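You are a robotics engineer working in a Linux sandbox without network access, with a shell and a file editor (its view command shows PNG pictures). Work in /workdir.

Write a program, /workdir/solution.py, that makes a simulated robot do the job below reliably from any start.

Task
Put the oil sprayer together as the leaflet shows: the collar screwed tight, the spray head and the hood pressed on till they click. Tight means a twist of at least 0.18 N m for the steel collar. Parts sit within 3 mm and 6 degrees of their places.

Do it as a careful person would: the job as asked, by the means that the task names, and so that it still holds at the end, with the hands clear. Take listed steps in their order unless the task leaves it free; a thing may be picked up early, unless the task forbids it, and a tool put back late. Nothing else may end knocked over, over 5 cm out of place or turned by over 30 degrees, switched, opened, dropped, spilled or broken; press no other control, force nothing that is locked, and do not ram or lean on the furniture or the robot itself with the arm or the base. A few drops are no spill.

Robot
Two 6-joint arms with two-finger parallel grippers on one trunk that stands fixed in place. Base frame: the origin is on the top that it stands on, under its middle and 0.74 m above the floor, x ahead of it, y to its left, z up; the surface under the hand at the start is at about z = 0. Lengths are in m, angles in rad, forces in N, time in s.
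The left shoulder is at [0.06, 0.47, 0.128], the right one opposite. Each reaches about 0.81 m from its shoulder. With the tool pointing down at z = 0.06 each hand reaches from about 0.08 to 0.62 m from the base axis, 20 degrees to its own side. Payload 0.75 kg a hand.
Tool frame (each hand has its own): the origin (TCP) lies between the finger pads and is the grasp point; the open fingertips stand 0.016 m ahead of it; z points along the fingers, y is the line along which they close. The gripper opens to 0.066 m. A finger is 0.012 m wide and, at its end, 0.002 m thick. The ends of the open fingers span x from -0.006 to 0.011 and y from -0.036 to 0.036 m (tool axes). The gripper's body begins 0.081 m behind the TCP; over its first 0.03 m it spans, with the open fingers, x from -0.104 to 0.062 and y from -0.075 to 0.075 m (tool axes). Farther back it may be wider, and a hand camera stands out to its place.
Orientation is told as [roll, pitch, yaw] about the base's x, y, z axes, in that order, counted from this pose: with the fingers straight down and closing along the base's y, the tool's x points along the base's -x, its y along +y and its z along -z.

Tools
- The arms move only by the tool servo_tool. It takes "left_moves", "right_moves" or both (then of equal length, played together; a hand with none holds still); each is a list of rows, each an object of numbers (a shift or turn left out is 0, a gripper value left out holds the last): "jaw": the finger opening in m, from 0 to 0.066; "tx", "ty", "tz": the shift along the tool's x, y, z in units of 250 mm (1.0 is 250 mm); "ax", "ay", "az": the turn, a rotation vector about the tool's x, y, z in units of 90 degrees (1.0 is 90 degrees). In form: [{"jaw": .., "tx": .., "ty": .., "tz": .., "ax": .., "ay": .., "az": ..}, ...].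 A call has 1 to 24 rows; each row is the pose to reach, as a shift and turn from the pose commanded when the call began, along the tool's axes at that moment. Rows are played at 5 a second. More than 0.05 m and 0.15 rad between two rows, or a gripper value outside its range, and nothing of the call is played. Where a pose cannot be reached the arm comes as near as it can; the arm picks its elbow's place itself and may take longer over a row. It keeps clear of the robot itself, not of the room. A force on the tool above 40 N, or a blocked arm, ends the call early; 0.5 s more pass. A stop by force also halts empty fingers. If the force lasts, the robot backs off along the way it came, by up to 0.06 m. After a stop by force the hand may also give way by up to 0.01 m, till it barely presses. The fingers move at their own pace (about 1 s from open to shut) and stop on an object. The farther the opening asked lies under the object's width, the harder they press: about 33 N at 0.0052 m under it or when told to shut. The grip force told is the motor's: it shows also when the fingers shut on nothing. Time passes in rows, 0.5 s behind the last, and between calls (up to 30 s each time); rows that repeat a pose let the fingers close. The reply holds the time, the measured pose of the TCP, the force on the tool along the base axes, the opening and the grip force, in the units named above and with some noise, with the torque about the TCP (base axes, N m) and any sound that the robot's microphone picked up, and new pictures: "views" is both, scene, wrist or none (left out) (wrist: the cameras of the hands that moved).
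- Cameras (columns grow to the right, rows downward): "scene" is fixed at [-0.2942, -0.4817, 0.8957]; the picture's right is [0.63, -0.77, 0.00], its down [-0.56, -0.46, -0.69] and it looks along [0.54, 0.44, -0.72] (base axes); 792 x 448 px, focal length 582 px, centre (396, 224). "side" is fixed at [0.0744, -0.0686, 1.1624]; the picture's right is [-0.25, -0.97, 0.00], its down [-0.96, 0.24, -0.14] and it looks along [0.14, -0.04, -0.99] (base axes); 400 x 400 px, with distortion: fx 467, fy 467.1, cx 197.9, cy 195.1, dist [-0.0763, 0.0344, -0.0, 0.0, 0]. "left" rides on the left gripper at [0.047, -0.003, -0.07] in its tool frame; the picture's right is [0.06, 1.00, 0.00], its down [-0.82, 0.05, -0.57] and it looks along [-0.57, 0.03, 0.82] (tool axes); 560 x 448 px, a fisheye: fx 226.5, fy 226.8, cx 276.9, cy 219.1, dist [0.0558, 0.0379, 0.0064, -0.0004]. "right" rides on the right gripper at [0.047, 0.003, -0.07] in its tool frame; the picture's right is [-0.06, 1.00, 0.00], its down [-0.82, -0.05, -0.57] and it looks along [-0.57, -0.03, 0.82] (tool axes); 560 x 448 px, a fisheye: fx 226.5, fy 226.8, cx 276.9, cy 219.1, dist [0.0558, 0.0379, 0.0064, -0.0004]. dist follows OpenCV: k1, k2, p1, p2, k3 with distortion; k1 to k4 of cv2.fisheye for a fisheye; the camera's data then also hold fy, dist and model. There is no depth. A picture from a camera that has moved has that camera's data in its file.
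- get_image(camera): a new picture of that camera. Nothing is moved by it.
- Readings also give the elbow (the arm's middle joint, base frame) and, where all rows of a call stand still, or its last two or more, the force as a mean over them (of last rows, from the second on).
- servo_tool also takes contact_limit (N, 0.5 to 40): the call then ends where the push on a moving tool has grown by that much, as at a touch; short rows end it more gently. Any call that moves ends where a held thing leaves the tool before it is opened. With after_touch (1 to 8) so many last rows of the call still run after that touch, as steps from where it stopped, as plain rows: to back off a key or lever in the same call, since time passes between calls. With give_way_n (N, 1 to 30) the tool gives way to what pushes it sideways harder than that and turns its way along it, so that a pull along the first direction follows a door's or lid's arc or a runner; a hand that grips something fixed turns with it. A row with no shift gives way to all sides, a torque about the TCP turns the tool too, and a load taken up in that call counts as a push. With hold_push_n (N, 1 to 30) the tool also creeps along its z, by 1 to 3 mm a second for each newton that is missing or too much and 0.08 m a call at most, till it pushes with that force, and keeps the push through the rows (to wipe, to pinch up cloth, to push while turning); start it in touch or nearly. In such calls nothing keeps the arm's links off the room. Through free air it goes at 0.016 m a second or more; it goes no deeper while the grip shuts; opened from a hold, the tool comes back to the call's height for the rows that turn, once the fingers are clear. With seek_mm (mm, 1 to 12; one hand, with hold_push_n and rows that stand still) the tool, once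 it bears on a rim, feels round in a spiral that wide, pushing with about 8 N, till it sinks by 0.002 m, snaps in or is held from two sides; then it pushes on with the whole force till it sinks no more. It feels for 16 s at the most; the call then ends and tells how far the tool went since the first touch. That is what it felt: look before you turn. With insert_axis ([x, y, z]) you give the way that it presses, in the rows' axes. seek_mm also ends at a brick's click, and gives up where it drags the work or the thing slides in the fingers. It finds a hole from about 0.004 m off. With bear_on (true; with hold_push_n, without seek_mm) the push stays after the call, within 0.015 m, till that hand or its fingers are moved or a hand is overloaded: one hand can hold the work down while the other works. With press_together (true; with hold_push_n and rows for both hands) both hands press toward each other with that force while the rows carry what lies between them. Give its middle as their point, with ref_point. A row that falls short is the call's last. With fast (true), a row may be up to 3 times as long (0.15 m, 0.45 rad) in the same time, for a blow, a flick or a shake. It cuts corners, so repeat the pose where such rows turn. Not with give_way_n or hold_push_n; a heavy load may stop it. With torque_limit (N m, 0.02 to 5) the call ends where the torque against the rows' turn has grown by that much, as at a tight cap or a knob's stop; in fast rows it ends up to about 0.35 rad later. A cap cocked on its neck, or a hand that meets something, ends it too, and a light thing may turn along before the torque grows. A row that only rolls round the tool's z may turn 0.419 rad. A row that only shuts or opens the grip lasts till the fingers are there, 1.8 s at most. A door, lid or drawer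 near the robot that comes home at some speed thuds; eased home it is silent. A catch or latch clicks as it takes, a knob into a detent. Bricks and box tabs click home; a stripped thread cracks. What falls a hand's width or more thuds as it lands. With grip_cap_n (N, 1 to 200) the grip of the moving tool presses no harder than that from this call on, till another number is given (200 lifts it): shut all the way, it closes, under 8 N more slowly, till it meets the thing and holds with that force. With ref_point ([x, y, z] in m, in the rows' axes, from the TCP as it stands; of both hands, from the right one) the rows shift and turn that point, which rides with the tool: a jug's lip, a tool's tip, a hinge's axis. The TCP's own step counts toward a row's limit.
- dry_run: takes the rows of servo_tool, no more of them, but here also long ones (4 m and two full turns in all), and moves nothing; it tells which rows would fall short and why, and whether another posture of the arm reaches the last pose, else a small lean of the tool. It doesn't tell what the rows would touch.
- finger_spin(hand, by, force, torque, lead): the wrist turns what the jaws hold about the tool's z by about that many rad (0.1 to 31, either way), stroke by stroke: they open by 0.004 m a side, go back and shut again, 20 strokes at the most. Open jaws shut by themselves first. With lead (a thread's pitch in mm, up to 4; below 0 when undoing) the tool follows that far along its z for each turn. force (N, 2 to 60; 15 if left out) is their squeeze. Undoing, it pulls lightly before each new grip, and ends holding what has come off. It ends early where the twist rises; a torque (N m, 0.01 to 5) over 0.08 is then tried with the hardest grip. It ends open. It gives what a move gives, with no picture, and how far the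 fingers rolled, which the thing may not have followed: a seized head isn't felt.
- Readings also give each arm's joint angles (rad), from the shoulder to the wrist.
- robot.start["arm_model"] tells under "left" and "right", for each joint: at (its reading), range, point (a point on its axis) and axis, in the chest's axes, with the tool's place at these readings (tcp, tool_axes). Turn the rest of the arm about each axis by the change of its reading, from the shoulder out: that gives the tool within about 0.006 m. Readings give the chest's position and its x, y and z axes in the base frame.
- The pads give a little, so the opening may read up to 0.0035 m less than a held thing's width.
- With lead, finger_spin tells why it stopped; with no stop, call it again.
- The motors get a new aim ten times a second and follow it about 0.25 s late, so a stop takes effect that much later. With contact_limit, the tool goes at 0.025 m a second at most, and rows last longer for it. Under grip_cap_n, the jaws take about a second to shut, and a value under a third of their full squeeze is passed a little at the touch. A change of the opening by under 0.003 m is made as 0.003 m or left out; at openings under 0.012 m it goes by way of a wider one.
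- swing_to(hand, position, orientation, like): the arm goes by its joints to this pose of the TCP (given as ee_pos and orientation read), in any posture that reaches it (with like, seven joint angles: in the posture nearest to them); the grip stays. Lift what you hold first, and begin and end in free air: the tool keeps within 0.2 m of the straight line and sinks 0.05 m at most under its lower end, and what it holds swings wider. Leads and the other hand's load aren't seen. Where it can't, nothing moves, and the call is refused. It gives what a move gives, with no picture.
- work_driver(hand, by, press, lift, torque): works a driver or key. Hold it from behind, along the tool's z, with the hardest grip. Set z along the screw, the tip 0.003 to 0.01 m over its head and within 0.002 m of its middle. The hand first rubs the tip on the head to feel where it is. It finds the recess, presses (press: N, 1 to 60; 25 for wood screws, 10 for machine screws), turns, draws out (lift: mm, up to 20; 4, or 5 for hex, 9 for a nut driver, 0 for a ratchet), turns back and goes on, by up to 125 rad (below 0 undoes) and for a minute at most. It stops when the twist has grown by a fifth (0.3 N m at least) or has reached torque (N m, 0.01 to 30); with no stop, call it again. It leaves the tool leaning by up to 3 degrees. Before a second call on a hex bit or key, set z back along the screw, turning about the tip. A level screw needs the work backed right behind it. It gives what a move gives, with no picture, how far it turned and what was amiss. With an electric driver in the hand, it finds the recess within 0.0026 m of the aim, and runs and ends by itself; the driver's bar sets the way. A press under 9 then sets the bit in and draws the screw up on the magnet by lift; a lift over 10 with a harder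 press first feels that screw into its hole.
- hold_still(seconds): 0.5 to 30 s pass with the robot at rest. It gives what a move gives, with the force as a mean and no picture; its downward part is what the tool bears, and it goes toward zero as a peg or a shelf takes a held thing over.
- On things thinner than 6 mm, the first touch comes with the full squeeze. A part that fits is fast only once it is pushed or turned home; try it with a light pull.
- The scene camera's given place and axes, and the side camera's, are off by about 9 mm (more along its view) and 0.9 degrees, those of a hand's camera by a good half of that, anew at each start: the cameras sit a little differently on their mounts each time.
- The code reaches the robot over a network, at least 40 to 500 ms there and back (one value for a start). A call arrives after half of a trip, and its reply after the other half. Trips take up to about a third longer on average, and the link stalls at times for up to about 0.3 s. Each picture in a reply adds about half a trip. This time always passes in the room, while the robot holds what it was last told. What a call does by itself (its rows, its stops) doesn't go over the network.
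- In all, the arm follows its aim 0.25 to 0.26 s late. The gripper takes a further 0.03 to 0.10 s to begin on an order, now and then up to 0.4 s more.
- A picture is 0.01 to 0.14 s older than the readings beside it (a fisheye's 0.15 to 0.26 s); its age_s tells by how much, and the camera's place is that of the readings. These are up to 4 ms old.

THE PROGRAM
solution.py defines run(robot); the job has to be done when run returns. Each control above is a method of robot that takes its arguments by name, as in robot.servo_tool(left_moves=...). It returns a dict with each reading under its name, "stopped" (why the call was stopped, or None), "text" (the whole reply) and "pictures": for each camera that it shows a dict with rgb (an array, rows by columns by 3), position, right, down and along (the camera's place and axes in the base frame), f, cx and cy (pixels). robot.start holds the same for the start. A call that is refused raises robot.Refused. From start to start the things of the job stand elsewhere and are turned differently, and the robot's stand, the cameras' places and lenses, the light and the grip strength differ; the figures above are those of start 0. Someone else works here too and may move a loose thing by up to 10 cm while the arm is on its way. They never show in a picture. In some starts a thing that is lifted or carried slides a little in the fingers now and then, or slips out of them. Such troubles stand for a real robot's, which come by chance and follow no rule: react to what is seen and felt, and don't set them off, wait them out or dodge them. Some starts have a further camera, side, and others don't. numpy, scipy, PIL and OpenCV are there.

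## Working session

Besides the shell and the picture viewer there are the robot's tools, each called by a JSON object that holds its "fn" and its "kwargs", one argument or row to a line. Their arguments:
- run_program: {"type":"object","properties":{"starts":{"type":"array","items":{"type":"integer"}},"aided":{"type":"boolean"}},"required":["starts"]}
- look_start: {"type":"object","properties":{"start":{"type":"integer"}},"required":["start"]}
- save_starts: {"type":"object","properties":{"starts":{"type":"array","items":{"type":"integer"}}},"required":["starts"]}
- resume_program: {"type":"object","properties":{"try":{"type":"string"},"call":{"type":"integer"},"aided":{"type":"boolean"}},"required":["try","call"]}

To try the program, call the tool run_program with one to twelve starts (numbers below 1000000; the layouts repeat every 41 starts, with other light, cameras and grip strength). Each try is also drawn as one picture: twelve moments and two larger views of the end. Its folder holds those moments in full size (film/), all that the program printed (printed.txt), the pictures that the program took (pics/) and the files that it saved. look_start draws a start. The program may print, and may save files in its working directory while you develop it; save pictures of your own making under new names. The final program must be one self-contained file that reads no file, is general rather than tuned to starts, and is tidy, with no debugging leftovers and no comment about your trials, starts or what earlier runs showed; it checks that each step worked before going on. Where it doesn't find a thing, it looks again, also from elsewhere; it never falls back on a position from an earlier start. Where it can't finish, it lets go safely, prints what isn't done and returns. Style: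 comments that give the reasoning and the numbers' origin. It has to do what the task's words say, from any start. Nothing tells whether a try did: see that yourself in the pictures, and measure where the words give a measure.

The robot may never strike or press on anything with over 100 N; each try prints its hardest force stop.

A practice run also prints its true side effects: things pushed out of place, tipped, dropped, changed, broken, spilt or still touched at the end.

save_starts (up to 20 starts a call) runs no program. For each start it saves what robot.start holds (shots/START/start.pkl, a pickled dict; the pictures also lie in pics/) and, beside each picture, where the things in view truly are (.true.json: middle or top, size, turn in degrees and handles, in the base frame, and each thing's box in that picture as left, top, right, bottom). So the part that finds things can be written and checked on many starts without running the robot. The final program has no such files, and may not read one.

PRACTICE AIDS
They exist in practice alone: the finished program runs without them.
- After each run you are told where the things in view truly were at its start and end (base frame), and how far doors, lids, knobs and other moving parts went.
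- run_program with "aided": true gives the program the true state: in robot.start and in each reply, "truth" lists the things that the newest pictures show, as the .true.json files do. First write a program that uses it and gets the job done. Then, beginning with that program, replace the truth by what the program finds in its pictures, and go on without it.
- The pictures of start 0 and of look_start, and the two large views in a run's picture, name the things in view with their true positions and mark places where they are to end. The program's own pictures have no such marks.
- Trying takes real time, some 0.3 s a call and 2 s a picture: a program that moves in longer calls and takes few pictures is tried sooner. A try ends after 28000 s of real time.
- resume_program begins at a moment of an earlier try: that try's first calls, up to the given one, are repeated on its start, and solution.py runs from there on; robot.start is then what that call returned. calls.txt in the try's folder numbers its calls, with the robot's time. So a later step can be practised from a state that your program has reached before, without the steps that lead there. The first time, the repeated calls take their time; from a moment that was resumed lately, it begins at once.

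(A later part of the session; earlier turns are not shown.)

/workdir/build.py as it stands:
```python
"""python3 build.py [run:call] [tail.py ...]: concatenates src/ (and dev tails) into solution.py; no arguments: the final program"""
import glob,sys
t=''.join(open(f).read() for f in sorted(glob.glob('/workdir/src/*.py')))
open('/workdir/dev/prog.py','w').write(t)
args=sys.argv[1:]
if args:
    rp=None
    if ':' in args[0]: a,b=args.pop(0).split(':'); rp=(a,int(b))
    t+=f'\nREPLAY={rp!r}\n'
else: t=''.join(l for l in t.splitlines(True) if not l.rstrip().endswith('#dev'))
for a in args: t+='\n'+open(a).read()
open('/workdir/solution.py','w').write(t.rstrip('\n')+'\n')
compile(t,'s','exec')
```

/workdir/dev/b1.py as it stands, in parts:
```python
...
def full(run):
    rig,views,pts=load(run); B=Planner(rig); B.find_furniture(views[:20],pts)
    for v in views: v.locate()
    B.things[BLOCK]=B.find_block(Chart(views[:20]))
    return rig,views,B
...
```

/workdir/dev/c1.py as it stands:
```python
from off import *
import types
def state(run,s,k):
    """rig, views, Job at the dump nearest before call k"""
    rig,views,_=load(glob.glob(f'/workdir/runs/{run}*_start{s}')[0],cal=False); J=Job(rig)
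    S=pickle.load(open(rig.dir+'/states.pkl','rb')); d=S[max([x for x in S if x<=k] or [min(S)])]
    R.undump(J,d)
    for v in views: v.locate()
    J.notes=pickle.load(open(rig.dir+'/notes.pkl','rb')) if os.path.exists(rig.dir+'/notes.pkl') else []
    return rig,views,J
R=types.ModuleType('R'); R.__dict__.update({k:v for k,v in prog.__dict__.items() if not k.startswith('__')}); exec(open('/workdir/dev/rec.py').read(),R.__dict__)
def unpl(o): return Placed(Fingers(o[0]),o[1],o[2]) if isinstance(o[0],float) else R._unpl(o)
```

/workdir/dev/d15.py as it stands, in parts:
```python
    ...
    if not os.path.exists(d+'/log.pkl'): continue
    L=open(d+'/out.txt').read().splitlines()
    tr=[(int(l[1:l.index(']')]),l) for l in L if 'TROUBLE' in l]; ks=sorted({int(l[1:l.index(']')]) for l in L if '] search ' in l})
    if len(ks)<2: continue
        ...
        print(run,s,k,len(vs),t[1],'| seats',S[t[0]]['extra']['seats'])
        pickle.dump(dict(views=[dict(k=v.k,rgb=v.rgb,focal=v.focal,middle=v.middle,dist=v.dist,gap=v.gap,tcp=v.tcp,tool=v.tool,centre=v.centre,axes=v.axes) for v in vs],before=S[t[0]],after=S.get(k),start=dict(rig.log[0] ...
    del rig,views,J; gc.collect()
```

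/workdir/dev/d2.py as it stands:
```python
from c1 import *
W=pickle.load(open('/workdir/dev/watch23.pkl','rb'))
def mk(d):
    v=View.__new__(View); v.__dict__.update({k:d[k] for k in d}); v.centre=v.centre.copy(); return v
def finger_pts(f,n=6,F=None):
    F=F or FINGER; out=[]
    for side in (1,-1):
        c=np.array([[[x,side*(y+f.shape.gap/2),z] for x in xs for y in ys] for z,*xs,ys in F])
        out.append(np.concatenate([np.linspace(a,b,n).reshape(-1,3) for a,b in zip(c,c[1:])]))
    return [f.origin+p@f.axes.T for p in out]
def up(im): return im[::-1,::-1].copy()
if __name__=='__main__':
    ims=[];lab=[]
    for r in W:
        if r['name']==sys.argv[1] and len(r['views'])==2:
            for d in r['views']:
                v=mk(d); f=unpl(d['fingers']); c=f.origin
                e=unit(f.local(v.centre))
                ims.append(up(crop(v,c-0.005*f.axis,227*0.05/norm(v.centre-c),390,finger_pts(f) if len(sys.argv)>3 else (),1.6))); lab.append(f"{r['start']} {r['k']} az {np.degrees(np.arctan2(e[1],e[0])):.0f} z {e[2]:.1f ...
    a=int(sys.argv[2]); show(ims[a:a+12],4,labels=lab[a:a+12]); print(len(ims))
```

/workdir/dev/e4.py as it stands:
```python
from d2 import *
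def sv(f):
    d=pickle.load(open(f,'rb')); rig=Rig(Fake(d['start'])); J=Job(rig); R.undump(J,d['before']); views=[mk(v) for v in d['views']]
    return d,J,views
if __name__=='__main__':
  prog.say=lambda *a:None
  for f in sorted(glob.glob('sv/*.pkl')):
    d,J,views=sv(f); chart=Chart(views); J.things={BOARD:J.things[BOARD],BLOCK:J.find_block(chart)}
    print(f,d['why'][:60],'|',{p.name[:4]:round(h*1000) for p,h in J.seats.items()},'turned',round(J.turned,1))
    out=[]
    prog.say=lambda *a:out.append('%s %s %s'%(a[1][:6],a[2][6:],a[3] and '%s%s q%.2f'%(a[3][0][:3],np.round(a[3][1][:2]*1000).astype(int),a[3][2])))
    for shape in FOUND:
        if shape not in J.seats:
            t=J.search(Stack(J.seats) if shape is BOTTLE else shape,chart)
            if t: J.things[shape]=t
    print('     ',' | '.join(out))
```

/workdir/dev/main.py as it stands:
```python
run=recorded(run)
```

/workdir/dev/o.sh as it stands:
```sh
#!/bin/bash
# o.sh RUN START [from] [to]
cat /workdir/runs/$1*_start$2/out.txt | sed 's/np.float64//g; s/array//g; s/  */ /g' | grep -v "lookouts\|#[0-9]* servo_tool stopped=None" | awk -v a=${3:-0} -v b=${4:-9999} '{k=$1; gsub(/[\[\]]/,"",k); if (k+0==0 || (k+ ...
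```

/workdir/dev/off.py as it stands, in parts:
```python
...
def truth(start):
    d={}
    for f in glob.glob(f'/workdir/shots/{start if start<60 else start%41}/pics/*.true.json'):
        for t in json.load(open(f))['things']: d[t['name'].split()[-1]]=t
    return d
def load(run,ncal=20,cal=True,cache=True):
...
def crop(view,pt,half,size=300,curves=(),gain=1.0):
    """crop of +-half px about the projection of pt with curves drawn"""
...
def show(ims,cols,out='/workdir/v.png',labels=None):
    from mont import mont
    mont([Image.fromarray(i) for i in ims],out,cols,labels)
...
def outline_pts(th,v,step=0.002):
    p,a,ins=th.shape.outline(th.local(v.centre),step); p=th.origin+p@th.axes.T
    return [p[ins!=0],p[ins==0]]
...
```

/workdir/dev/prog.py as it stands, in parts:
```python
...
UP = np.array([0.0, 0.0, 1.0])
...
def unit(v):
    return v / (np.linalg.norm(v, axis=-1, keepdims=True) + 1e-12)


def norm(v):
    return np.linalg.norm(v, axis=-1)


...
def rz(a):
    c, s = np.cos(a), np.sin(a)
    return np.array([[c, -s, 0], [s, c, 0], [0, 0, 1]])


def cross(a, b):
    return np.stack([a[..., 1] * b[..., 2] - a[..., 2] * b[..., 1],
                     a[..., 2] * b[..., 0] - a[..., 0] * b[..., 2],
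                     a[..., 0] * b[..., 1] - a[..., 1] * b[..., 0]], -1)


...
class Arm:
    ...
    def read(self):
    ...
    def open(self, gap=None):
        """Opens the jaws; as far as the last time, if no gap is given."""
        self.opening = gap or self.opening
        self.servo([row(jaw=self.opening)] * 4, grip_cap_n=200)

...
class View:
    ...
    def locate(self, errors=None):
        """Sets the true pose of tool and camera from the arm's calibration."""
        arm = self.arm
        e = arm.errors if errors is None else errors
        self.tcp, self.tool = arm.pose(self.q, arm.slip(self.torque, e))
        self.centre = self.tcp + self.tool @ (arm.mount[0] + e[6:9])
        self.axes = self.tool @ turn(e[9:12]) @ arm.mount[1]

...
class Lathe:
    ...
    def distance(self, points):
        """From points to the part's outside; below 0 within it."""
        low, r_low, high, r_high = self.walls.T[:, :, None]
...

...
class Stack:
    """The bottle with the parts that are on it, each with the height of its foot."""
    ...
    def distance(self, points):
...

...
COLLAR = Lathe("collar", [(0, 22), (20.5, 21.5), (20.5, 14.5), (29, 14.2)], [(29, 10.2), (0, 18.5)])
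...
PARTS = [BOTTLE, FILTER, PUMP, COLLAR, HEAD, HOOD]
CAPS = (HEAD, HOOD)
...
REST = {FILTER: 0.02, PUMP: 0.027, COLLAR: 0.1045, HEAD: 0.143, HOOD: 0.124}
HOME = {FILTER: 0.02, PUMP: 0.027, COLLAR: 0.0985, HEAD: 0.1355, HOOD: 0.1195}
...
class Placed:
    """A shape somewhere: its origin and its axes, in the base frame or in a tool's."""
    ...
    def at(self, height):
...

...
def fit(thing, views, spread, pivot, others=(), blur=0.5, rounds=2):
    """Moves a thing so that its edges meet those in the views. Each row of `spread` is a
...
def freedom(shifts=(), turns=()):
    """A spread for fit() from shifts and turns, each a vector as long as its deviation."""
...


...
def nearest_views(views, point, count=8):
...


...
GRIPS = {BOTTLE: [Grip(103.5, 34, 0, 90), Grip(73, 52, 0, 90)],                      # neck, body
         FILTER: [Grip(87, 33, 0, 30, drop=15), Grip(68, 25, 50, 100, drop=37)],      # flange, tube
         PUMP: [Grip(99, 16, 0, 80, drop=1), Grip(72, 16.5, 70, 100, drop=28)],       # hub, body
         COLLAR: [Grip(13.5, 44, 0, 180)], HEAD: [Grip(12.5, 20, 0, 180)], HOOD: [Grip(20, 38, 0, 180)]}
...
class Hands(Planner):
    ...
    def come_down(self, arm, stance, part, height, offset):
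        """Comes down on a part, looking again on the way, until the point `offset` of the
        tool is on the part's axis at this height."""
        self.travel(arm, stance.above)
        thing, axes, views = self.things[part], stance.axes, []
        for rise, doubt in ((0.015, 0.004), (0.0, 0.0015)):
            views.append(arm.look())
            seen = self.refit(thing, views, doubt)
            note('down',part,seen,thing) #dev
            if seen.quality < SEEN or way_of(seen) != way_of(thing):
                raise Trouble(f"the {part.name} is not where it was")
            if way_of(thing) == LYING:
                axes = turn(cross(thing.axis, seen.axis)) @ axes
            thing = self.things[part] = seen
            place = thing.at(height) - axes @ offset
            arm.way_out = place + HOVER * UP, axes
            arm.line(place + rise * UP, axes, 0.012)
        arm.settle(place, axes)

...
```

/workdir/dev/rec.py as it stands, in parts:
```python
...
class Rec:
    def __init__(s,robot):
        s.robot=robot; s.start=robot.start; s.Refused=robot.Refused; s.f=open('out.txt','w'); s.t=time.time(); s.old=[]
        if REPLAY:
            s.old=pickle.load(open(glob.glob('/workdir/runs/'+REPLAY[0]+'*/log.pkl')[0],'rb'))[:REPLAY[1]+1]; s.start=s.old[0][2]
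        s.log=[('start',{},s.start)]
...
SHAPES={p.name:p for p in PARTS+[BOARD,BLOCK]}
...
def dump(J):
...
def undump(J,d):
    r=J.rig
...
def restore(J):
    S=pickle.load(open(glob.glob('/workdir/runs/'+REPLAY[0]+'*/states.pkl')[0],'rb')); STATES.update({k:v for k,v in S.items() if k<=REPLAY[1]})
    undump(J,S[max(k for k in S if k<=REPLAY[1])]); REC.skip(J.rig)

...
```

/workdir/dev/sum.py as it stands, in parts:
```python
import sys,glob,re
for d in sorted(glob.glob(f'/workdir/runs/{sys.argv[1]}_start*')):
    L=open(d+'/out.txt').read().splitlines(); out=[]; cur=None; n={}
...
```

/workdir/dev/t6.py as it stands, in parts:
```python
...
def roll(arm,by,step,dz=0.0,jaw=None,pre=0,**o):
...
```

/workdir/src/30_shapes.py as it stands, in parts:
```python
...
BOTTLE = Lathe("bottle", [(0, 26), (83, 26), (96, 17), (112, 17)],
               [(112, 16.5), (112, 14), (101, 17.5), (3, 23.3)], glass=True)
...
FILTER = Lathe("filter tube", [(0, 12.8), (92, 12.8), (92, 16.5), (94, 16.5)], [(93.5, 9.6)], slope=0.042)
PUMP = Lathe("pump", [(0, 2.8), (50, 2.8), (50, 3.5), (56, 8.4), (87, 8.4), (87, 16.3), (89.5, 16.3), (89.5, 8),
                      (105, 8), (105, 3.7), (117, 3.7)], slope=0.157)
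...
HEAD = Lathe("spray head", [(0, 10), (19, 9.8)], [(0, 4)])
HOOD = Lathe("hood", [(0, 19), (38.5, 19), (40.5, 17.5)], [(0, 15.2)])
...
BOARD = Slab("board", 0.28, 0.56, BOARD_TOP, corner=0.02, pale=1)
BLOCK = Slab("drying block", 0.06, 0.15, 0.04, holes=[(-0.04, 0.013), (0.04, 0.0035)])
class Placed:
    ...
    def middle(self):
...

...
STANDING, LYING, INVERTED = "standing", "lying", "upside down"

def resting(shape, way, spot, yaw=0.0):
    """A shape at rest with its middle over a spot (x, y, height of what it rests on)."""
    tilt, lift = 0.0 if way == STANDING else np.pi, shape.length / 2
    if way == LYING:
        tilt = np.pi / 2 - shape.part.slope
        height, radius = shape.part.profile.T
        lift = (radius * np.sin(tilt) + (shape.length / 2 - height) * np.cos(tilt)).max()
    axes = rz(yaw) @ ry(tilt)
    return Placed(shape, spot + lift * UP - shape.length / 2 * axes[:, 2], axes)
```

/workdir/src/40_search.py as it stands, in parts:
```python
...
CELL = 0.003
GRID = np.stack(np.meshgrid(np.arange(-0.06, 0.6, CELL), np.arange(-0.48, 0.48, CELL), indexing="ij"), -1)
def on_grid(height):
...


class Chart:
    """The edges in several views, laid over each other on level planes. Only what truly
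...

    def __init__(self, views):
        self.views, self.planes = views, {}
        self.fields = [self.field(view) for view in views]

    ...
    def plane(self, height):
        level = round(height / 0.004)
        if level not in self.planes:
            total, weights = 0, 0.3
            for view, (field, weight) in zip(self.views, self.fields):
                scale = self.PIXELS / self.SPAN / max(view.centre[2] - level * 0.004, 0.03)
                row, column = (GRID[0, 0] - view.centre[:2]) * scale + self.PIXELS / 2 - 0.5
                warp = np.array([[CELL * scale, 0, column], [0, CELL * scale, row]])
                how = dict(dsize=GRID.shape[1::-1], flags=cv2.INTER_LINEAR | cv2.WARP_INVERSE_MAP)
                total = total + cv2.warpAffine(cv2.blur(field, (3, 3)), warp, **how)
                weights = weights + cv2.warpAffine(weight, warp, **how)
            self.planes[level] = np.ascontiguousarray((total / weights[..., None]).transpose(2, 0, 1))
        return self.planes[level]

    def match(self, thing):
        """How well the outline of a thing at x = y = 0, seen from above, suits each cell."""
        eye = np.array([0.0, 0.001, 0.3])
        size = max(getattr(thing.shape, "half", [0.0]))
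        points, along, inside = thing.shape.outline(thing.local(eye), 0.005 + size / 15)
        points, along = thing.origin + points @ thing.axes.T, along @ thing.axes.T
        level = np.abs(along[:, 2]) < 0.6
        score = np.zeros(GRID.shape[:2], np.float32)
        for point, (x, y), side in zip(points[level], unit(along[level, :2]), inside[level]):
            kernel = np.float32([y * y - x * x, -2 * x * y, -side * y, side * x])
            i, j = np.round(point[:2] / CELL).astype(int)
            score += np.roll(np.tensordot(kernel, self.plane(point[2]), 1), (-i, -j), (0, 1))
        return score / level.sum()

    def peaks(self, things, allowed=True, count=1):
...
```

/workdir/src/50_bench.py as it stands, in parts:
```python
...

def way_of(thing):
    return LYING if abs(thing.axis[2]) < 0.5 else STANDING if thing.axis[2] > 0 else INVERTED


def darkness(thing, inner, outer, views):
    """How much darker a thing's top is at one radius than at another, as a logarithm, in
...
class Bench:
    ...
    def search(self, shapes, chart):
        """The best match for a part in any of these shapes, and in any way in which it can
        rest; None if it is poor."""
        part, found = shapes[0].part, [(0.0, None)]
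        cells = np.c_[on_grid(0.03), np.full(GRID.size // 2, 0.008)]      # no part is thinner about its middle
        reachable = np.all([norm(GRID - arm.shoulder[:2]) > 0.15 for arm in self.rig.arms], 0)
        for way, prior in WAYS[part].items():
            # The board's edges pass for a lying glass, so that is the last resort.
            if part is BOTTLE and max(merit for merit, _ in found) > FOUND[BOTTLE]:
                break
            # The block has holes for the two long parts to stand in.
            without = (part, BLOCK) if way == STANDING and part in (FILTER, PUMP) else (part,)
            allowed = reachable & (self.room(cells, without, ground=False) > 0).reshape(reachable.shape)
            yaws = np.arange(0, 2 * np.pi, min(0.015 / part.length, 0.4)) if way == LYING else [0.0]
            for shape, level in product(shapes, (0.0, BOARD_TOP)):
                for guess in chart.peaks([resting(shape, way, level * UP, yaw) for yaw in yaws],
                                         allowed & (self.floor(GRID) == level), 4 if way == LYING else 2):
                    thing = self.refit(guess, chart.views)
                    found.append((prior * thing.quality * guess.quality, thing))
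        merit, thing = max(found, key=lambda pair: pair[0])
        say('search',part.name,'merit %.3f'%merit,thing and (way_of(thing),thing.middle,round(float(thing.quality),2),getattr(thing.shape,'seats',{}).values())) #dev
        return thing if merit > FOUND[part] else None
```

View /workdir/v.png

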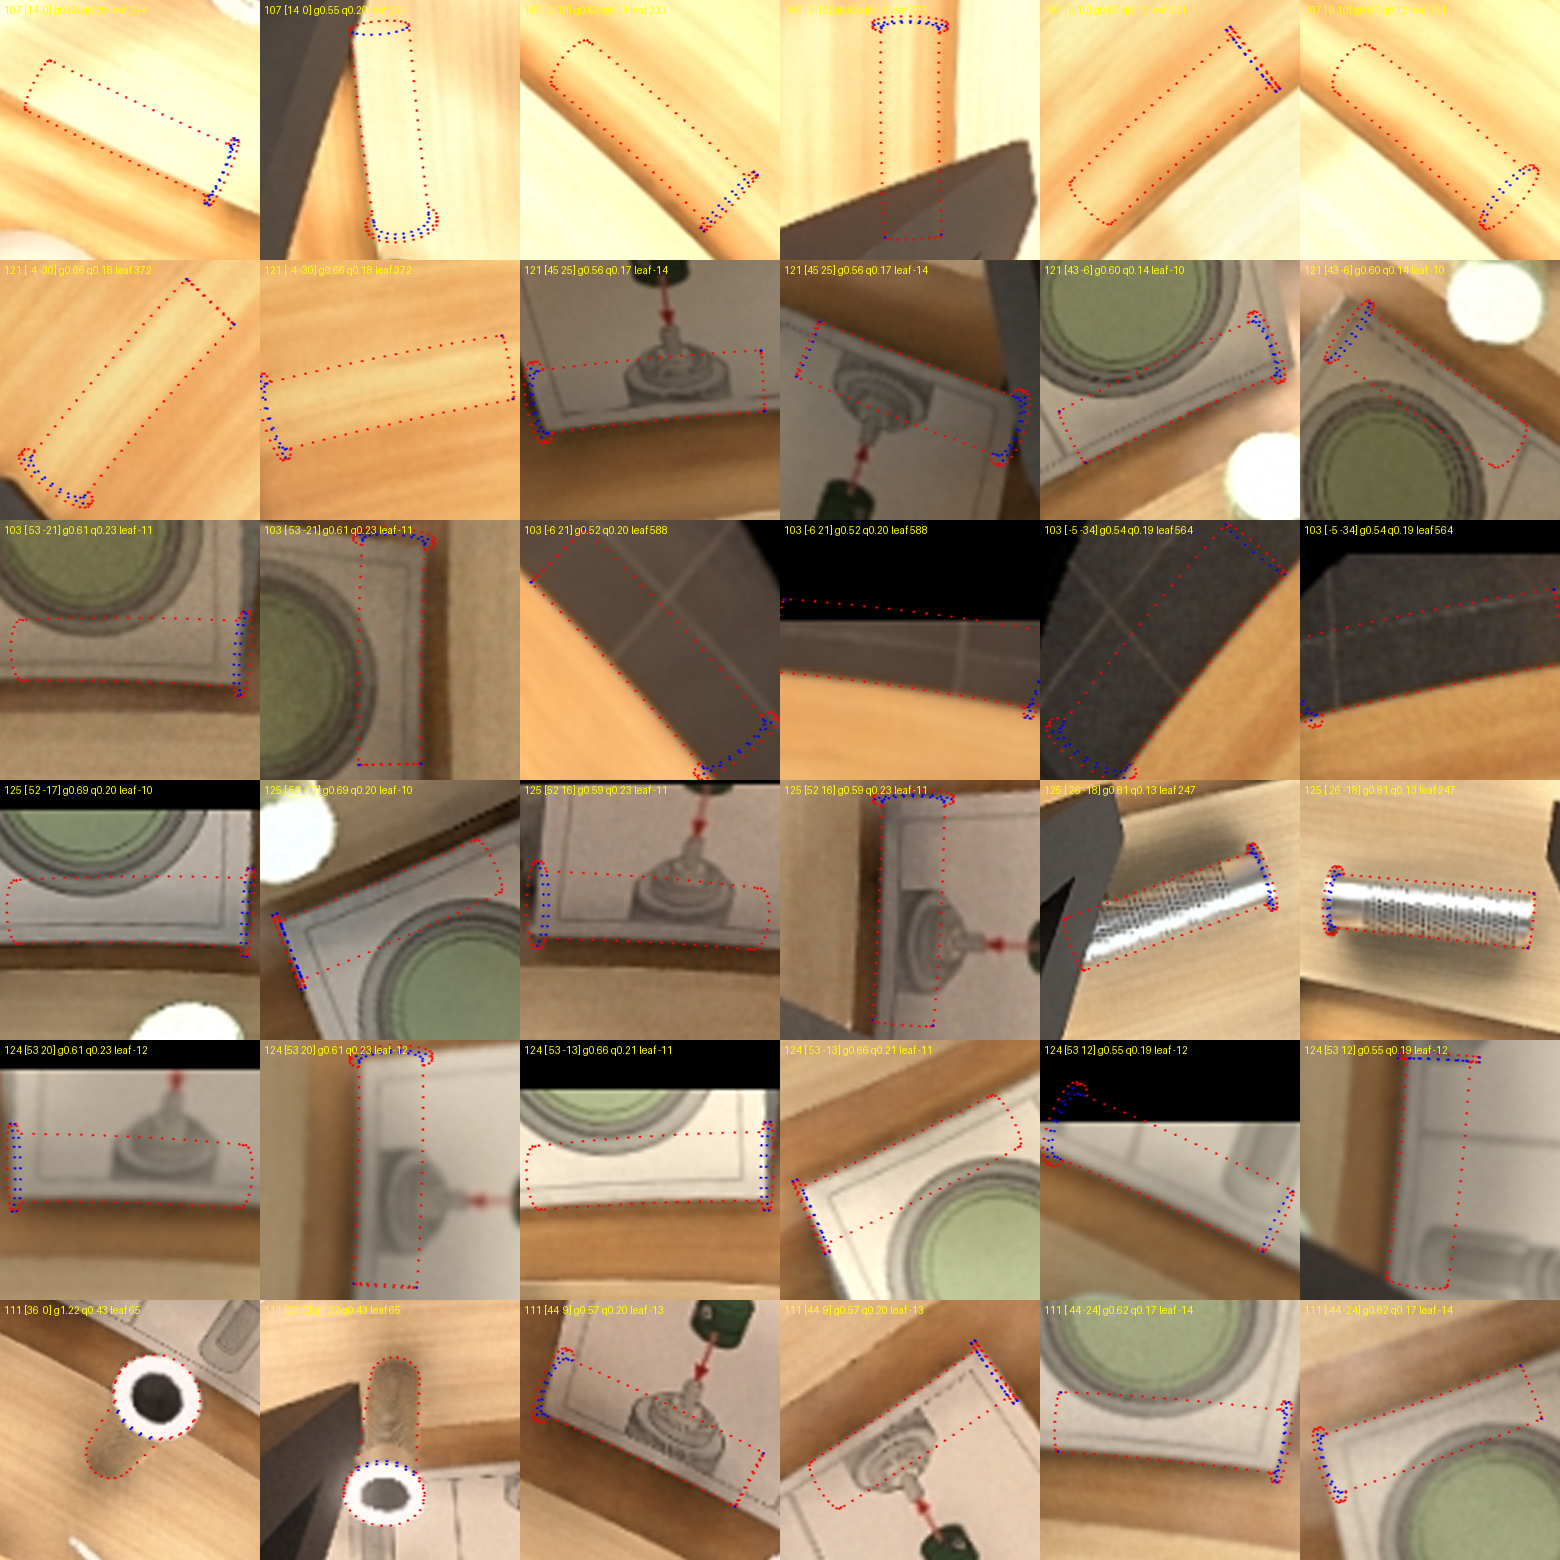

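```bash
cd /workdir && python3 - <<'E'
p='src/40_search.py'; t=open(p).read()
t=t.replace('''        return score / level.sum()
''','''        if way_of(thing) == LYING:
            # The edges of board and leaflet run on beyond where a lying part would end.
            i, j = np.round((thing.shape.length + 0.01) * thing.axis[:2] / CELL).astype(int)
            score -= 0.7 * np.maximum(np.roll(score, (i, j), (0, 1)), np.roll(score, (-i, -j), (0, 1))).clip(0)
        return score / level.sum()
''')
open(p,'w').write(t)
p='src/50_bench.py'; t=open(p).read()
w='''def way_of(thing):
    return LYING if abs(thing.axis[2]) < 0.5 else STANDING if thing.axis[2] > 0 else INVERTED


'''
t=t.replace(w,'')
t=t.replace('''        cells = np.c_[on_grid(0.03), np.full(GRID.size // 2, 0.008)]      # no part is thinner about its middle
        reachable = np.all([norm(GRID - arm.shoulder[:2]) > 0.15 for arm in self.rig.arms], 0)
''','''        cells = np.c_[on_grid(0.03), np.full(GRID.size // 2, 0.008)]      # no part is thinner about its middle
        foot, slant = self.leaflet
        reachable = np.all([norm(GRID - arm.shoulder[:2]) > 0.15 for arm in self.rig.arms], 0)
        reachable &= GRID[..., 0] < foot + slant * GRID[..., 1] - 0.005
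''')
open(p,'w').write(t)
p='src/30_shapes.py'; t=open(p).read()
t=t.replace('def resting(',w+'def resting(')
open(p,'w').write(t)
E
python3 build.py dev/rec.py dev/main.py; cd dev; cat > f12.py <<'E'
from e4 import *
for f in sorted(glob.glob('sv/*.pkl')):
    if f[3:6] in('114','126','102','107') and f[7:10] not in('217','121','86.','169'): continue
    d,J,views=sv(f); T=d['after']['things']
    chart=Chart(views); J.things={s:unpl(T[s.name]) for s in (BOARD,BLOCK,HOOD,HEAD) if s.name in T}; out=[]
    orig=J.refit
    for part in (FILTER,PUMP):
        C=[]
        def refit(g,v): s=orig(g,v); C.append((s.quality*g.quality,s,g)); return s
        J.refit=refit; prog.say=lambda *a:None; J.search([part],chart)
        for m,s,g in sorted(C,key=lambda c:-c[0])[:2]: out.append('%s%s %.3f(%.2f)'%(way_of(s)[0],np.round(s.middle[:2]*100).astype(int),m,g.quality))
        out.append('|')
        for s in (FILTER,BOTTLE):
            if s.name in T: J.things[s]=unpl(T[s.name])
    print(f[3:10],''.join(k[0] for k in d['after']['extra']['seats']).ljust(5),*out,flush=True)
E
python3 f12.py
```

```text
100_175 fp    l[26  9] 0.081(0.55) l[18 -6] 0.062(0.46) | l[27 11] 0.031(0.34) l[ 12 -25] 0.029(0.37) |
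102_86.       s[31 18] 0.405(0.95) l[ 10 -31] 0.093(0.62) | l[35 30] 0.107(0.38) l[ 12 -11] 0.045(0.41) |
103_143 f     l[-6 34] 0.081(0.48) l[ -6 -30] 0.078(0.44) | l[41 -3] 0.231(0.73) l[32  7] 0.027(0.33) |
103_327 fpcs  l[-6 21] 0.099(0.50) l[ -5 -33] 0.099(0.52) | l[ 22 -11] 0.029(0.30) l[ 22 -20] 0.029(0.33) |
105_247 fpc   l[  8 -31] 0.074(0.49) l[26 13] 0.066(0.50) | l[ 11 -12] 0.027(0.34) l[ 17 -20] 0.026(0.32) |
107_169 fp    l[14  0] 0.111(0.55) l[ 9 15] 0.068(0.51) | l[9 7] 0.037(0.41) l[9 1] 0.032(0.40) |
108_150 f     l[37 -7] 0.085(0.46) l[ -6 -16] 0.083(0.45) | l[35 -7] 0.253(0.68) l[31 10] 0.033(0.33) |
109_278 fpcs  l[24  9] 0.065(0.45) l[-5 34] 0.060(0.40) | l[17 -7] 0.029(0.35) l[33 14] 0.025(0.33) |
111_101       s[36  0] 0.520(1.22) l[21 12] 0.056(0.51) | l[30 -5] 0.286(0.75) l[  6 -18] 0.035(0.35) |
112_306 fpcsh l[29 10] 0.065(0.56) l[28 16] 0.064(0.66) | l[ 16 -16] 0.034(0.41) l[16 -7] 0.031(0.33) |
114_217 fp    l[  8 -31] 0.091(0.55) l[17 11] 0.055(0.44) | l[ 11 -11] 0.037(0.39) l[ 16 -11] 0.035(0.36) |
116_162 f     l[37  1] 0.101(0.57) l[21  3] 0.047(0.53) | l[37  0] 0.200(0.65) l[  6 -15] 0.029(0.31) |
116_237 fp    l[  4 -31] 0.054(0.42) l[ -3 -34] 0.042(0.50) | l[  7 -24] 0.027(0.31) l[  6 -16] 0.026(0.28) |
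116_382 fpcs  l[35 24] 0.051(0.35) l[  3 -18] 0.039(0.32) | l[  7 -23] 0.020(0.27) l[35 22] 0.019(0.24) |
121_189       s[32 20] 0.544(1.34) l[  4 -30] 0.090(0.58) | l[35  4] 0.221(0.62) l[36 -4] 0.035(0.30) |
121_432 fpc   l[  4 -30] 0.104(0.59) l[  4 -14] 0.070(0.47) | l[ 7 -9] 0.038(0.36) l[  9 -16] 0.028(0.37) |
122_283 fpc   l[  8 -31] 0.053(0.40) l[25 13] 0.048(0.42) | l[26 11] 0.035(0.33) l[26 20] 0.024(0.35) |
124_171 fp    l[ -5 -16] 0.075(0.43) l[-5 36] 0.074(0.43) | l[31 11] 0.028(0.29) l[-5 11] 0.024(0.27) |
125_166 f     l[ 26 -18] 0.103(0.77) l[-6 36] 0.064(0.39) | l[42 21] 0.137(0.52) l[31 17] 0.028(0.33) |
126_121 f     l[12  5] 0.066(0.39) l[  4 -30] 0.064(0.47) | l[30 24] 0.252(0.69) l[6 9] 0.028(0.31) |
128_103       s[29 14] 0.610(1.26) l[22  1] 0.053(0.43) | l[22  0] 0.284(0.71) l[  2 -15] 0.019(0.23) |
129_146 f     l[  9 -31] 0.069(0.46) l[25 19] 0.054(0.49) | l[ 30 -20] 0.269(0.68) l[17  2] 0.030(0.32) |
```

```bash
cd /workdir && python3 - <<'E'
p='src/40_search.py'; t=open(p).read()
a=t.index('        if way_of(thing) == LYING:'); b=t.index('        return score / level.sum()')
t=t[:a]+t[b:]
t=t.replace('''    def __init__(self, views):
        self.views, self.planes = views, {}
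''','''    def __init__(self, views, earlier=None):
        """The edges that an earlier chart has in its `bare` cells are left out: those of
        board, leaflet and grain can pass for a lying part."""
        self.views, self.earlier, self.planes, self.bare = views, earlier, {}, 0
''')
t=t.replace('''.transpose(2, 0, 1))
        return self.planes[level]''','''.transpose(2, 0, 1))
            if self.earlier:
                self.planes[level] -= self.earlier.bare * self.earlier.plane(height)
        return self.planes[level]''')
open(p,'w').write(t)
E
python3 build.py dev/rec.py dev/main.py; cd dev; mkdir -p sv0; cat > d16.py <<'E'
"""saves the first surveys of the tries in sv/"""
from c1 import *
import gc
for d in sorted(glob.glob(f'/workdir/runs/{sys.argv[1]}_start*')):
    run,s=os.path.basename(d).split('_start')
    if not os.path.exists(d+'/log.pkl'): continue
    L=open(d+'/out.txt').read().splitlines(); ks=sorted({int(l[1:l.index(']')]) for l in L if '] search ' in l})
    if len(ks)<2: continue
    rig,views,J=state(run,s,9999); S=pickle.load(open(d+'/states.pkl','rb')); k=ks[0]; vs=[v for v in views if v.k<=k]
    pickle.dump(dict(views=[dict(k=v.k,rgb=v.rgb,focal=v.focal,middle=v.middle,dist=v.dist,gap=v.gap,tcp=v.tcp,tool=v.tool,centre=v.centre,axes=v.axes) for v in vs],before=S[k],start=dict(rig.log[0][2],pictures={})),open(f'sv0/{s}_{k}.pkl','wb'))
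    for kk in ks[1:]:
        if os.path.lexists(f'sv0/for_{s}_{kk}.pkl'): os.remove(f'sv0/for_{s}_{kk}.pkl')
        os.symlink(f'{s}_{k}.pkl',f'sv0/for_{s}_{kk}.pkl')
    del rig,views,J; gc.collect()
E
python3 d16.py '02[2367]'; cat > f13.py <<'E'
from e4 import *
def first(f):
    d,J,views=sv('sv0/for_'+os.path.basename(f)); c=Chart(views)
    c.bare=np.all([t.distance(on_grid(t.middle[2]))>0.015 for s,t in J.things.items() if s not in (BOARD,BLOCK)],0).reshape(GRID.shape[:2]); return c
if __name__=='__main__':
  for f in sorted(glob.glob('sv/*.pkl')):
    if f[3:6] in('114','126','102','107') and f[7:10] not in('217','121','86.','169'): continue
    d,J,views=sv(f); T=d['after']['things']
    chart=Chart(views,first(f)); J.things={s:unpl(T[s.name]) for s in (BOARD,BLOCK,HOOD,HEAD) if s.name in T}; out=[]
    orig=J.refit; seats={p:h for p,h in ((R.SHAPES[n],h) for n,h in d['after']['extra']['seats'].items())}
    for part in (FILTER,BOTTLE,PUMP,COLLAR):
        C=[]
        def refit(g,v): s=orig(g,v); C.append((s.quality*g.quality,s,g)); return s
        J.refit=refit; prog.say=lambda *a:None; J.search([Stack(seats) if part is BOTTLE else part],chart)
        for m,s,g in sorted(C,key=lambda c:-c[0])[:2]: out.append('%s%s %.3f'%(way_of(s)[0],np.round(s.middle[:2]*100).astype(int),m))
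        out.append('|')
        if part.name in T: J.things[part]=unpl(T[part.name])
    print(f[3:10],''.join(k[0] for k in d['after']['extra']['seats']).ljust(5),*out,flush=True)
E
python3 f13.py
```

```text
100_175 fp    s[ 14 -33] 0.037 l[-5 -7] 0.019 | s[21  6] 0.160 s[ 14 -32] 0.006 | l[ 43 -10] 0.011 l[ 34 -26] 0.009 | s[ 31 -21] 0.141 u[ 31 -21] 0.082 |
102_86.       s[31 18] 0.405 l[38  8] 0.049 | s[27 -1] 0.045 s[18 32] 0.001 | l[ 18 -11] 0.018 l[18 -6] 0.009 | u[41  8] 0.137 s[41  8] 0.108 |
103_143 f     l[40 -1] 0.061 l[-6 37] 0.046 | s[26 -4] 0.191 s[ 6 -2] 0.005 | l[41 -3] 0.231 l[36  1] 0.033 | s[ 33 -27] 0.153 u[ 33 -26] 0.100 |
103_327 fpcs  l[ -5 -34] 0.054 l[-5 -6] 0.027 | s[26 -4] 0.104 s[ 17 -37] 0.003 | l[-5  6] 0.013 l[ -5 -35] 0.012 | l[ -6 -35] 0.018 l[ -3 -30] 0.016 |
105_247 fpc   s[ 17 -30] 0.026 s[ 13 -28] 0.021 | s[20  2] 0.086 s[ 26 -32] 0.001 | l[  9 -19] 0.008 l[ 11 -21] 0.008 | l[ 14 -19] 0.024 l[35 19] 0.010 |
107_169 fp    l[32 16] 0.041 l[14 -7] 0.027 | s[25 -1] 0.082 s[31  9] 0.005 | l[13 -5] 0.014 s[32  9] 0.012 | s[35  7] 0.174 u[35  7] 0.153 |
108_150 f     l[37 -7] 0.086 l[-5 33] 0.040 | s[25 -5] 0.136 s[17 36] 0.008 | l[35 -7] 0.253 l[40 -3] 0.017 | s[ 45 -15] 0.156 u[ 45 -15] 0.128 |
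109_278 fpcs  l[-5 34] 0.048 l[ 20 -11] 0.040 | s[27  0] 0.116 s[17 37] 0.004 | l[ 23 -16] 0.025 l[23 -9] 0.021 | l[ 21 -14] 0.046 l[ 21 -10] 0.027 |
111_101       s[36  0] 0.520 l[31 -5] 0.054 | s[ 21 -12] 0.050 s[ 36 -14] 0.003 | l[30 -5] 0.289 l[31  1] 0.043 | s[ 36 -14] 0.135 u[ 35 -14] 0.069 |
112_306 fpcsh l[-2 33] 0.031 l[ 13 -33] 0.029 | s[25 -1] 0.042 s[ 20 -28] 0.014 | l[45  8] 0.009 l[ 0 -8] 0.009 | l[21  9] 0.041 l[ 13 -34] 0.025 |
114_217 fp    l[-1 11] 0.021 s[7 1] 0.017 | s[17 31] 0.011 l[ 38 -17] 0.008 | l[13 18] 0.012 l[ 24 -13] 0.007 | l[35 -1] 0.006 u[47 46] 0.006 |
116_162 f     l[37  1] 0.102 l[ 25 -31] 0.041 | s[16 -3] 0.206 s[ 9 -1] 0.004 | l[37  0] 0.202 l[38 -6] 0.034 | s[ 31 -19] 0.174 u[ 31 -19] 0.105 |
116_237 fp    l[ -3 -34] 0.023 l[38  1] 0.023 | s[16 -3] 0.186 s[ 16 -35] 0.005 | l[38  0] 0.016 l[ -2 -32] 0.012 | s[ 36 -27] 0.182 u[ 36 -27] 0.142 |
116_382 fpcs  l[ 25 -30] 0.026 l[ 27 -36] 0.021 | s[17 -5] 0.121 s[ 16 -32] 0.001 | l[38 -8] 0.013 l[38  0] 0.011 | l[41 -4] 0.012 l[36 -4] 0.010 |
121_189       s[32 20] 0.544 l[36  2] 0.050 | s[24  1] 0.044 s[6 6] 0.002 | l[35  4] 0.233 l[36 -4] 0.038 | s[24 -7] 0.090 u[24 -7] 0.062 |
121_432 fpc   l[ 37 -11] 0.039 l[ 9 32] 0.020 | s[24  1] 0.062 s[1 8] 0.001 | l[37 -4] 0.012 l[ 32 -26] 0.012 | l[26 31] 0.042 l[9 1] 0.018 |
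122_283 fpc   l[20 10] 0.033 l[-5  7] 0.021 | s[20 -2] 0.104 s[18 31] 0.001 | l[21 11] 0.010 l[34 20] 0.009 | l[45  4] 0.006 l[43  3] 0.005 |
124_171 fp    l[-5  7] 0.061 l[-5 36] 0.053 | s[25  0] 0.219 s[17 37] 0.004 | l[39  8] 0.014 l[45 -8] 0.011 | s[44 -7] 0.157 u[44 -6] 0.100 |
125_166 f     l[ 26 -18] 0.094 l[43 21] 0.044 | s[25 -4] 0.065 s[ 28 -26] 0.004 | l[42 21] 0.143 l[41 14] 0.030 | s[46 -3] 0.152 u[46 -3] 0.129 |
126_121 f     l[31 26] 0.080 l[-2 11] 0.025 | s[21  1] 0.194 s[16 35] 0.006 | l[30 24] 0.265 l[30 31] 0.028 | s[36 12] 0.175 u[36 12] 0.146 |
128_103       s[29 14] 0.610 l[22  1] 0.053 | s[16 -5] 0.063 s[24 -7] 0.005 | l[22  0] 0.284 l[15 -2] 0.014 | s[24 -7] 0.145 u[24 -7] 0.097 |
129_146 f     l[ 29 -21] 0.044 l[42 -2] 0.034 | s[26  0] 0.231 s[ 31 -19] 0.004 | l[ 30 -20] 0.281 l[ 28 -26] 0.035 | s[42  3] 0.145 u[42  3] 0.132 |
```

```bash
cd /workdir/dev; cat > f14.py <<'E'
"""the sights after each release"""
from c1 import *
import gc
out=[]
for d in sorted(glob.glob(f'/workdir/runs/02[367]_start*')):
    run,s=os.path.basename(d).split('_start')
    if not os.path.exists(d+'/log.pkl'): continue
    rig,views,J=state(run,s,9999); S=pickle.load(open(d+'/states.pkl','rb'))
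    for kk,tag,name,seen,was,others,n in J.notes:
        if tag=='sight' and not others and kk in S:
            v=[v for v in views if v.k==kk][0]; v.locate()
            out.append(dict(start=s,k=kk,seen=seen,was=was,view=dict(k=v.k,rgb=v.rgb,focal=v.focal,middle=v.middle,dist=v.dist,gap=v.gap,tcp=v.tcp,tool=v.tool,centre=v.centre,axes=v.axes)))
    del rig,views,J; gc.collect()
pickle.dump(out,open('after.pkl','wb')); print(len(out))
E
python3 f14.py; cat > f15.py <<'E'
from d2 import *
A=pickle.load(open('after.pkl','rb')); res={}
for r in A:
    b=unpl(r['was']); v=mk(r['view']); v.centre=v.centre+b.origin-r['seen'][1]; seats={p:h for p,h in b.shape.seats.items() if p is not BOTTLE}; n=len(seats)
    across=cross(unit((b.origin-v.centre)*[1,1,0]),UP)
    def q(part,h,below):
        t=Placed(part,b.at(h),b.axes); others=[Placed(p,b.at(hh),b.axes) for p,hh in below.items()] if part is not FILTER else []
        if part is PUMP: others.append(Placed(BOTTLE,b.origin,b.axes))
        s=fit(t,[v],freedom([0.0015*across,0.001*UP]),t.middle,others); return s.quality,(s.origin-t.origin)[2]*1000
    part=PARTS[n]; res.setdefault((part.name,'on'),[]).append((*q(part,seats[part],{p:h for p,h in seats.items() if p is not part}),r['start']))
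    if n<5:
        part=PARTS[n+1]; res.setdefault((part.name,'off'),[]).append((*q(part,HOME[part] if part in CAPS else REST[part],seats),r['start']))
for k,x in sorted(res.items()): print(k,np.round(sorted(a for a,b,c in x),2),'\n      dz',np.round(sorted(b for a,b,c in x),1) if k[1]=='on' else '')
E
python3 f15.py
```

```text
128Traceback (most recent call last):
  File "/workdir/dev/f15.py", line 10, in <module>
    part=PARTS[n]; res.setdefault((part.name,'on'),[]).append((*q(part,seats[part],{p:h for p,h in seats.items() if p is not part}),r['start']))
                                                                       ~~~~~^^^^^^
KeyError: <prog.Lathe object at 0x7f20db743e00>
```

```bash
cd /workdir/dev; sed -i 's/^    part=PARTS\[n\]; res/    part=PARTS[n]\n    if n: res/' f15.py; python3 f15.py
```

```text
('collar', 'off') [0.01 0.02 0.02 0.03 0.04 0.04 0.04 0.04 0.05 0.06 0.07 0.07 0.07 0.07 0.08 0.08 0.09 0.09 0.09 0.09 0.09 0.09 0.1  0.1  0.12 0.15] 
      dz 
('collar', 'on') [0.03 0.14 0.14 0.15 0.15 0.16 0.16 0.16 0.16 0.16 0.17 0.18 0.18 0.18 0.19 0.19 0.19 0.19 0.19 0.19 0.19 0.22 0.24 0.24 0.25 0.3 ] 
      dz [-1.6 -0.3 -0.2 -0.2 -0.1 -0.  -0.  -0.  -0.  -0.  -0.  -0.  -0.  -0.  -0.   0.   0.   0.   0.   0.   0.   0.   0.   0.   0.   0.2]
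('filter tube', 'off') [0.02] 
      dz 
('filter tube', 'on') [0.12 0.13 0.14 0.14 0.15 0.15 0.15 0.16 0.16 0.17 0.18 0.18 0.19 0.19 0.19 0.2  0.2  0.2  0.21 0.21 0.21 0.21 0.22 0.23 0.29] 
      dz [-0.3 -0.1 -0.  -0.  -0.  -0.  -0.  -0.  -0.  -0.  -0.  -0.  -0.   0.   0.   0.   0.   0.   0.   0.   0.   0.   0.   0.   0.3]
('hood', 'off') [-0.    0.02  0.02  0.02  0.02  0.03  0.04  0.04  0.05  0.05  0.06  0.06  0.06  0.06  0.06  0.07  0.07  0.09  0.1   0.11  0.11  0.12  0.12  0.13  0.16] 
      dz 
('hood', 'on') [0.07 0.16 0.17 0.19 0.19 0.19 0.2  0.2  0.2  0.21 0.21 0.21 0.23 0.23 0.23 0.23 0.24 0.24 0.24 0.24 0.25 0.25 0.25 0.26 0.26] 
      dz [-0.3 -0.  -0.  -0.   0.   0.   0.   0.   0.   0.   0.   0.   0.   0.   0.2  0.2  0.3  0.3  0.3  0.3  0.3  0.3  0.4  1.8  3.2]
('pump', 'off') [0.04 0.05 0.06 0.09 0.09 0.09 0.09 0.1  0.1  0.1  0.1  0.11 0.12 0.13 0.14 0.14 0.15 0.15 0.16 0.16 0.16 0.16 0.17 0.19 0.19] 
      dz 
('pump', 'on') [0.08 0.1  0.13 0.13 0.15 0.15 0.17 0.18 0.18 0.19 0.19 0.19 0.19 0.2  0.2  0.21 0.21 0.22 0.23 0.23 0.24 0.25 0.26 0.27 0.27 0.28] 
      dz [-0.1 -0.  -0.  -0.  -0.  -0.  -0.  -0.  -0.  -0.   0.   0.   0.   0.   0.   0.   0.2  0.2  0.3  0.3  0.3  0.3  0.4  0.6  0.7  1.1]
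('spray head', 'off') [0.01 0.02 0.02 0.03 0.03 0.03 0.04 0.04 0.04 0.05 0.05 0.06 0.06 0.06 0.07 0.09 0.09 0.1  0.1  0.1  0.12 0.14 0.16 0.16 0.18 0.26] 
      dz 
('spray head', 'on') [0.03 0.11 0.12 0.17 0.18 0.18 0.18 0.19 0.19 0.19 0.19 0.2  0.2  0.2  0.21 0.21 0.21 0.22 0.22 0.23 0.24 0.24 0.25 0.25 0.26] 
      dz [-3.1 -0.4 -0.4 -0.3 -0.3 -0.2 -0.1 -0.  -0.  -0.  -0.   0.   0.   0.   0.   0.   0.1  0.3  0.3  0.3  0.4  0.4  0.4  0.7  0.7]
```

```bash
cd /workdir/dev; W=170 ./o.sh 027 126 0 122 | grep -v "sight\|watch"; cat > f16.py <<'E'
from e4 import *
d,J,views=sv('sv/126_121.pkl'); R.undump(J,d['after']); p=J.things[PUMP]
vs=nearest_views(views,p.middle,4)
show([crop(v,p.middle,227*0.1/norm(v.centre-p.middle),390,[np.concatenate(outline_pts(p,v,0.003)),np.concatenate(outline_pts(J.things[BLOCK],v,0.003))]) for v in vs],4)
print(p.origin,p.axis,J.things[BLOCK].origin,J.things[BLOCK].axes[:,1],J.things[BOARD].origin,J.leaflet)
for g in GRIPS[PUMP]: print(g.height,J.things[BLOCK].distance(p.at(g.height)[None]))
E
python3 f16.py; cat lay41.py; python3 - <<'E'
from off import *
for s in range(41):
    t=truth(s); b=t['block']; y=np.radians(b['yaw']); d=np.array(t['tube']['centre'][:2])-b['centre'][:2]
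    print(s,np.round(rz(y)[:2,:2].T@d*1000),end='; ')
E
```

```text
[48] search hood merit 0.564 ('standing', ([ 0.2588, -0.1718, 0.0325]), 0.51, dict_values([]))
[48] search spray head merit 0.657 ('standing', ([ 0.1695, -0.1362, 0.0212]), 0.5, dict_values([]))
[48] search filter tube merit 0.658 ('standing', ([0.3138, 0.0327, 0.0606]), 0.51, dict_values([]))
[48] search bottle merit 0.055 ('standing', ([0.2088, 0.006 , 0.0685]), 0.14, dict_values([0.0]))
[48] search pump merit 0.260 ('lying', ([0.2994, 0.2423, 0.0246]), 0.36, dict_values([]))
[48] search collar merit 0.182 ('standing', ([0.3616, 0.1234, 0.028 ]), 0.24, dict_values([]))
[48] bottle [((16.5), None), ((17.5), ([ 0.2022, -0.0187])), ((17.6), ([0.2022, 0.0213])), ((17.2), ([ 0.2422, -0.0087])), ((18.3), ([0.1618, 0.0318]))]
[48] mount filter tube cost 1.6 left 0.087 [-0.1736 0. -0.9848]
[52] down filter tube q 0.48 [-1.5 -0.7 -0.1] tilt 0.0
[54] down filter tube q 0.48 [ 0.3 -0. 0.5] tilt 0.0
[56] gripped left p [311.7 31.9 112.4] gap 30.8
[59] over bottle q 0.12 [ 0.1 -1.2 0. ] tilt 0.0
[68] off 1.1
[70] poised [ -0.2 0.5 116.7]
[71] lower 0.104 [ 0.3 0.2 102.1] [ 1.3 -3.1 -0.7]
[72] lower 0.035 [ 0.3 -0.1 35.8] [ 1. -3.2 -0.6]
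[75] TROUBLE the pump cannot be taken where it is
[121] search hood merit 0.575 ('standing', ([ 0.2589, -0.1719, 0.0325]), 0.53, dict_values([]))
[121] search spray head merit 0.645 ('standing', ([ 0.1698, -0.1364, 0.0216]), 0.5, dict_values([]))
[121] search bottle merit 0.197 ('standing', ([0.2091, 0.0062, 0.0702]), 0.23, dict_values([0.0, 0.02]))
[121] search pump merit 0.273 ('lying', ([0.2996, 0.242 , 0.0243]), 0.36, dict_values([]))
[121] search collar merit 0.175 ('standing', ([0.3614, 0.1233, 0.028 ]), 0.22, dict_values([]))
[121] bottle [((14.8), None), ((18.2), ([0.2418, 0.0018])), ((18.7), ([0.2018, 0.0118])), ((18.6), ([0.2813, 0.0022])), ((18.5), ([ 0.2018, -0.0318]))]
[121] TROUBLE the pump cannot be taken where it is
[0.3015 0.2998 0.0151] [-0.0314 -0.987   0.1575] [0.2471 0.2187 0.0133] [0.0291 0.9996 0.    ] [0.2424 0.0538 0.    ] (np.float64(0.41200000000000014), np.float64(0.03999999999999998))
0.099 [0.0217]
0.072 [0.0217]
from off import *
import time
def bench(s):
    rig=Rig(Fake(pickle.load(open('/workdir/shots/0/start.pkl','rb')))); T=truth(s); B=Job(rig)
    for a in rig.arms: a.q=parked(a); a.mount=(np.array([0.047,0,-0.07]),np.eye(3))
    if 'board' in T: b=np.array(T['board']['centre'])
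    elif 'block' in T: b=np.array(T['block']['centre'])-[0,0.17,0]
    else: b=np.array({17:[0.26,-0.1,0],29:[0.26,-0.1,0],34:[0.26,-0.1,0]}[s])
    b[2]=0; B.things[BOARD]=Placed(BOARD,b,np.eye(3)); B.leaflet=(b[0]+0.158,0.0)
    B.things[BLOCK]=Placed(BLOCK,b+[0,0.17,0.012],np.eye(3))
    for n,part in NAMES.items():
        th=true_pose(T[n],part); B.things[part]=th[3] if len(th)>1 else th[0]
    B.things[BOTTLE].shape=Stack({})
    return B

def sim(s):
    B=bench(s); t0=time.time(); o=[]
    def move(c):
        th=c.held.carried(c.put.place,c.put.axes); way=way_of(th); B.things[th.shape.part]=resting(th.shape,way,np.r_[th.middle[:2],0.012],np.arctan2(th.axis[1],th.axis[0])*(way==LYING)); o.append('mv %.1f h%d'%(c.cost,c.grip.height*1000))
    B.move=move; prog.say=lambda *a:None
    B.place_bottle(); o.append('%.2f %.2f'%tuple(B.things[BOTTLE].origin[:2]))
    for part in PARTS[1:]:
        p=B.mounting(B.things[part])
        for _ in range(3):
            cost,first=B.detour(part) if p.cost>6 else (np.inf,None)
            if cost<p.cost: move(first); p=B.mounting(B.things[part])
        o.append('%s %.1f'%(part.name[:2],p.cost)+(' %s h%d a%d'%(p.arm.name[0],p.grip.height*1000,round(np.degrees(np.arctan2(-p.held.axis[0],-p.held.axis[2])))) if p.arm else '')); del B.things[part]
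        B.set_seat(part,REST[part])
        if part is COLLAR: o.append('scr %.1f'%B.screwing().cost)
    print(s,*o,round(time.time()-t0),sep='|',flush=True)
if __name__=='__main__':
    for s in range(int(sys.argv[1]),41,2): sim(s)
0 [-41.  45.]; 1 [96. 10.]; 2 [318. -27.]; 3 [184.  72.]; Traceback (most recent call last):
  File "<stdin>", line 3, in <module>
KeyError: 'block'
```

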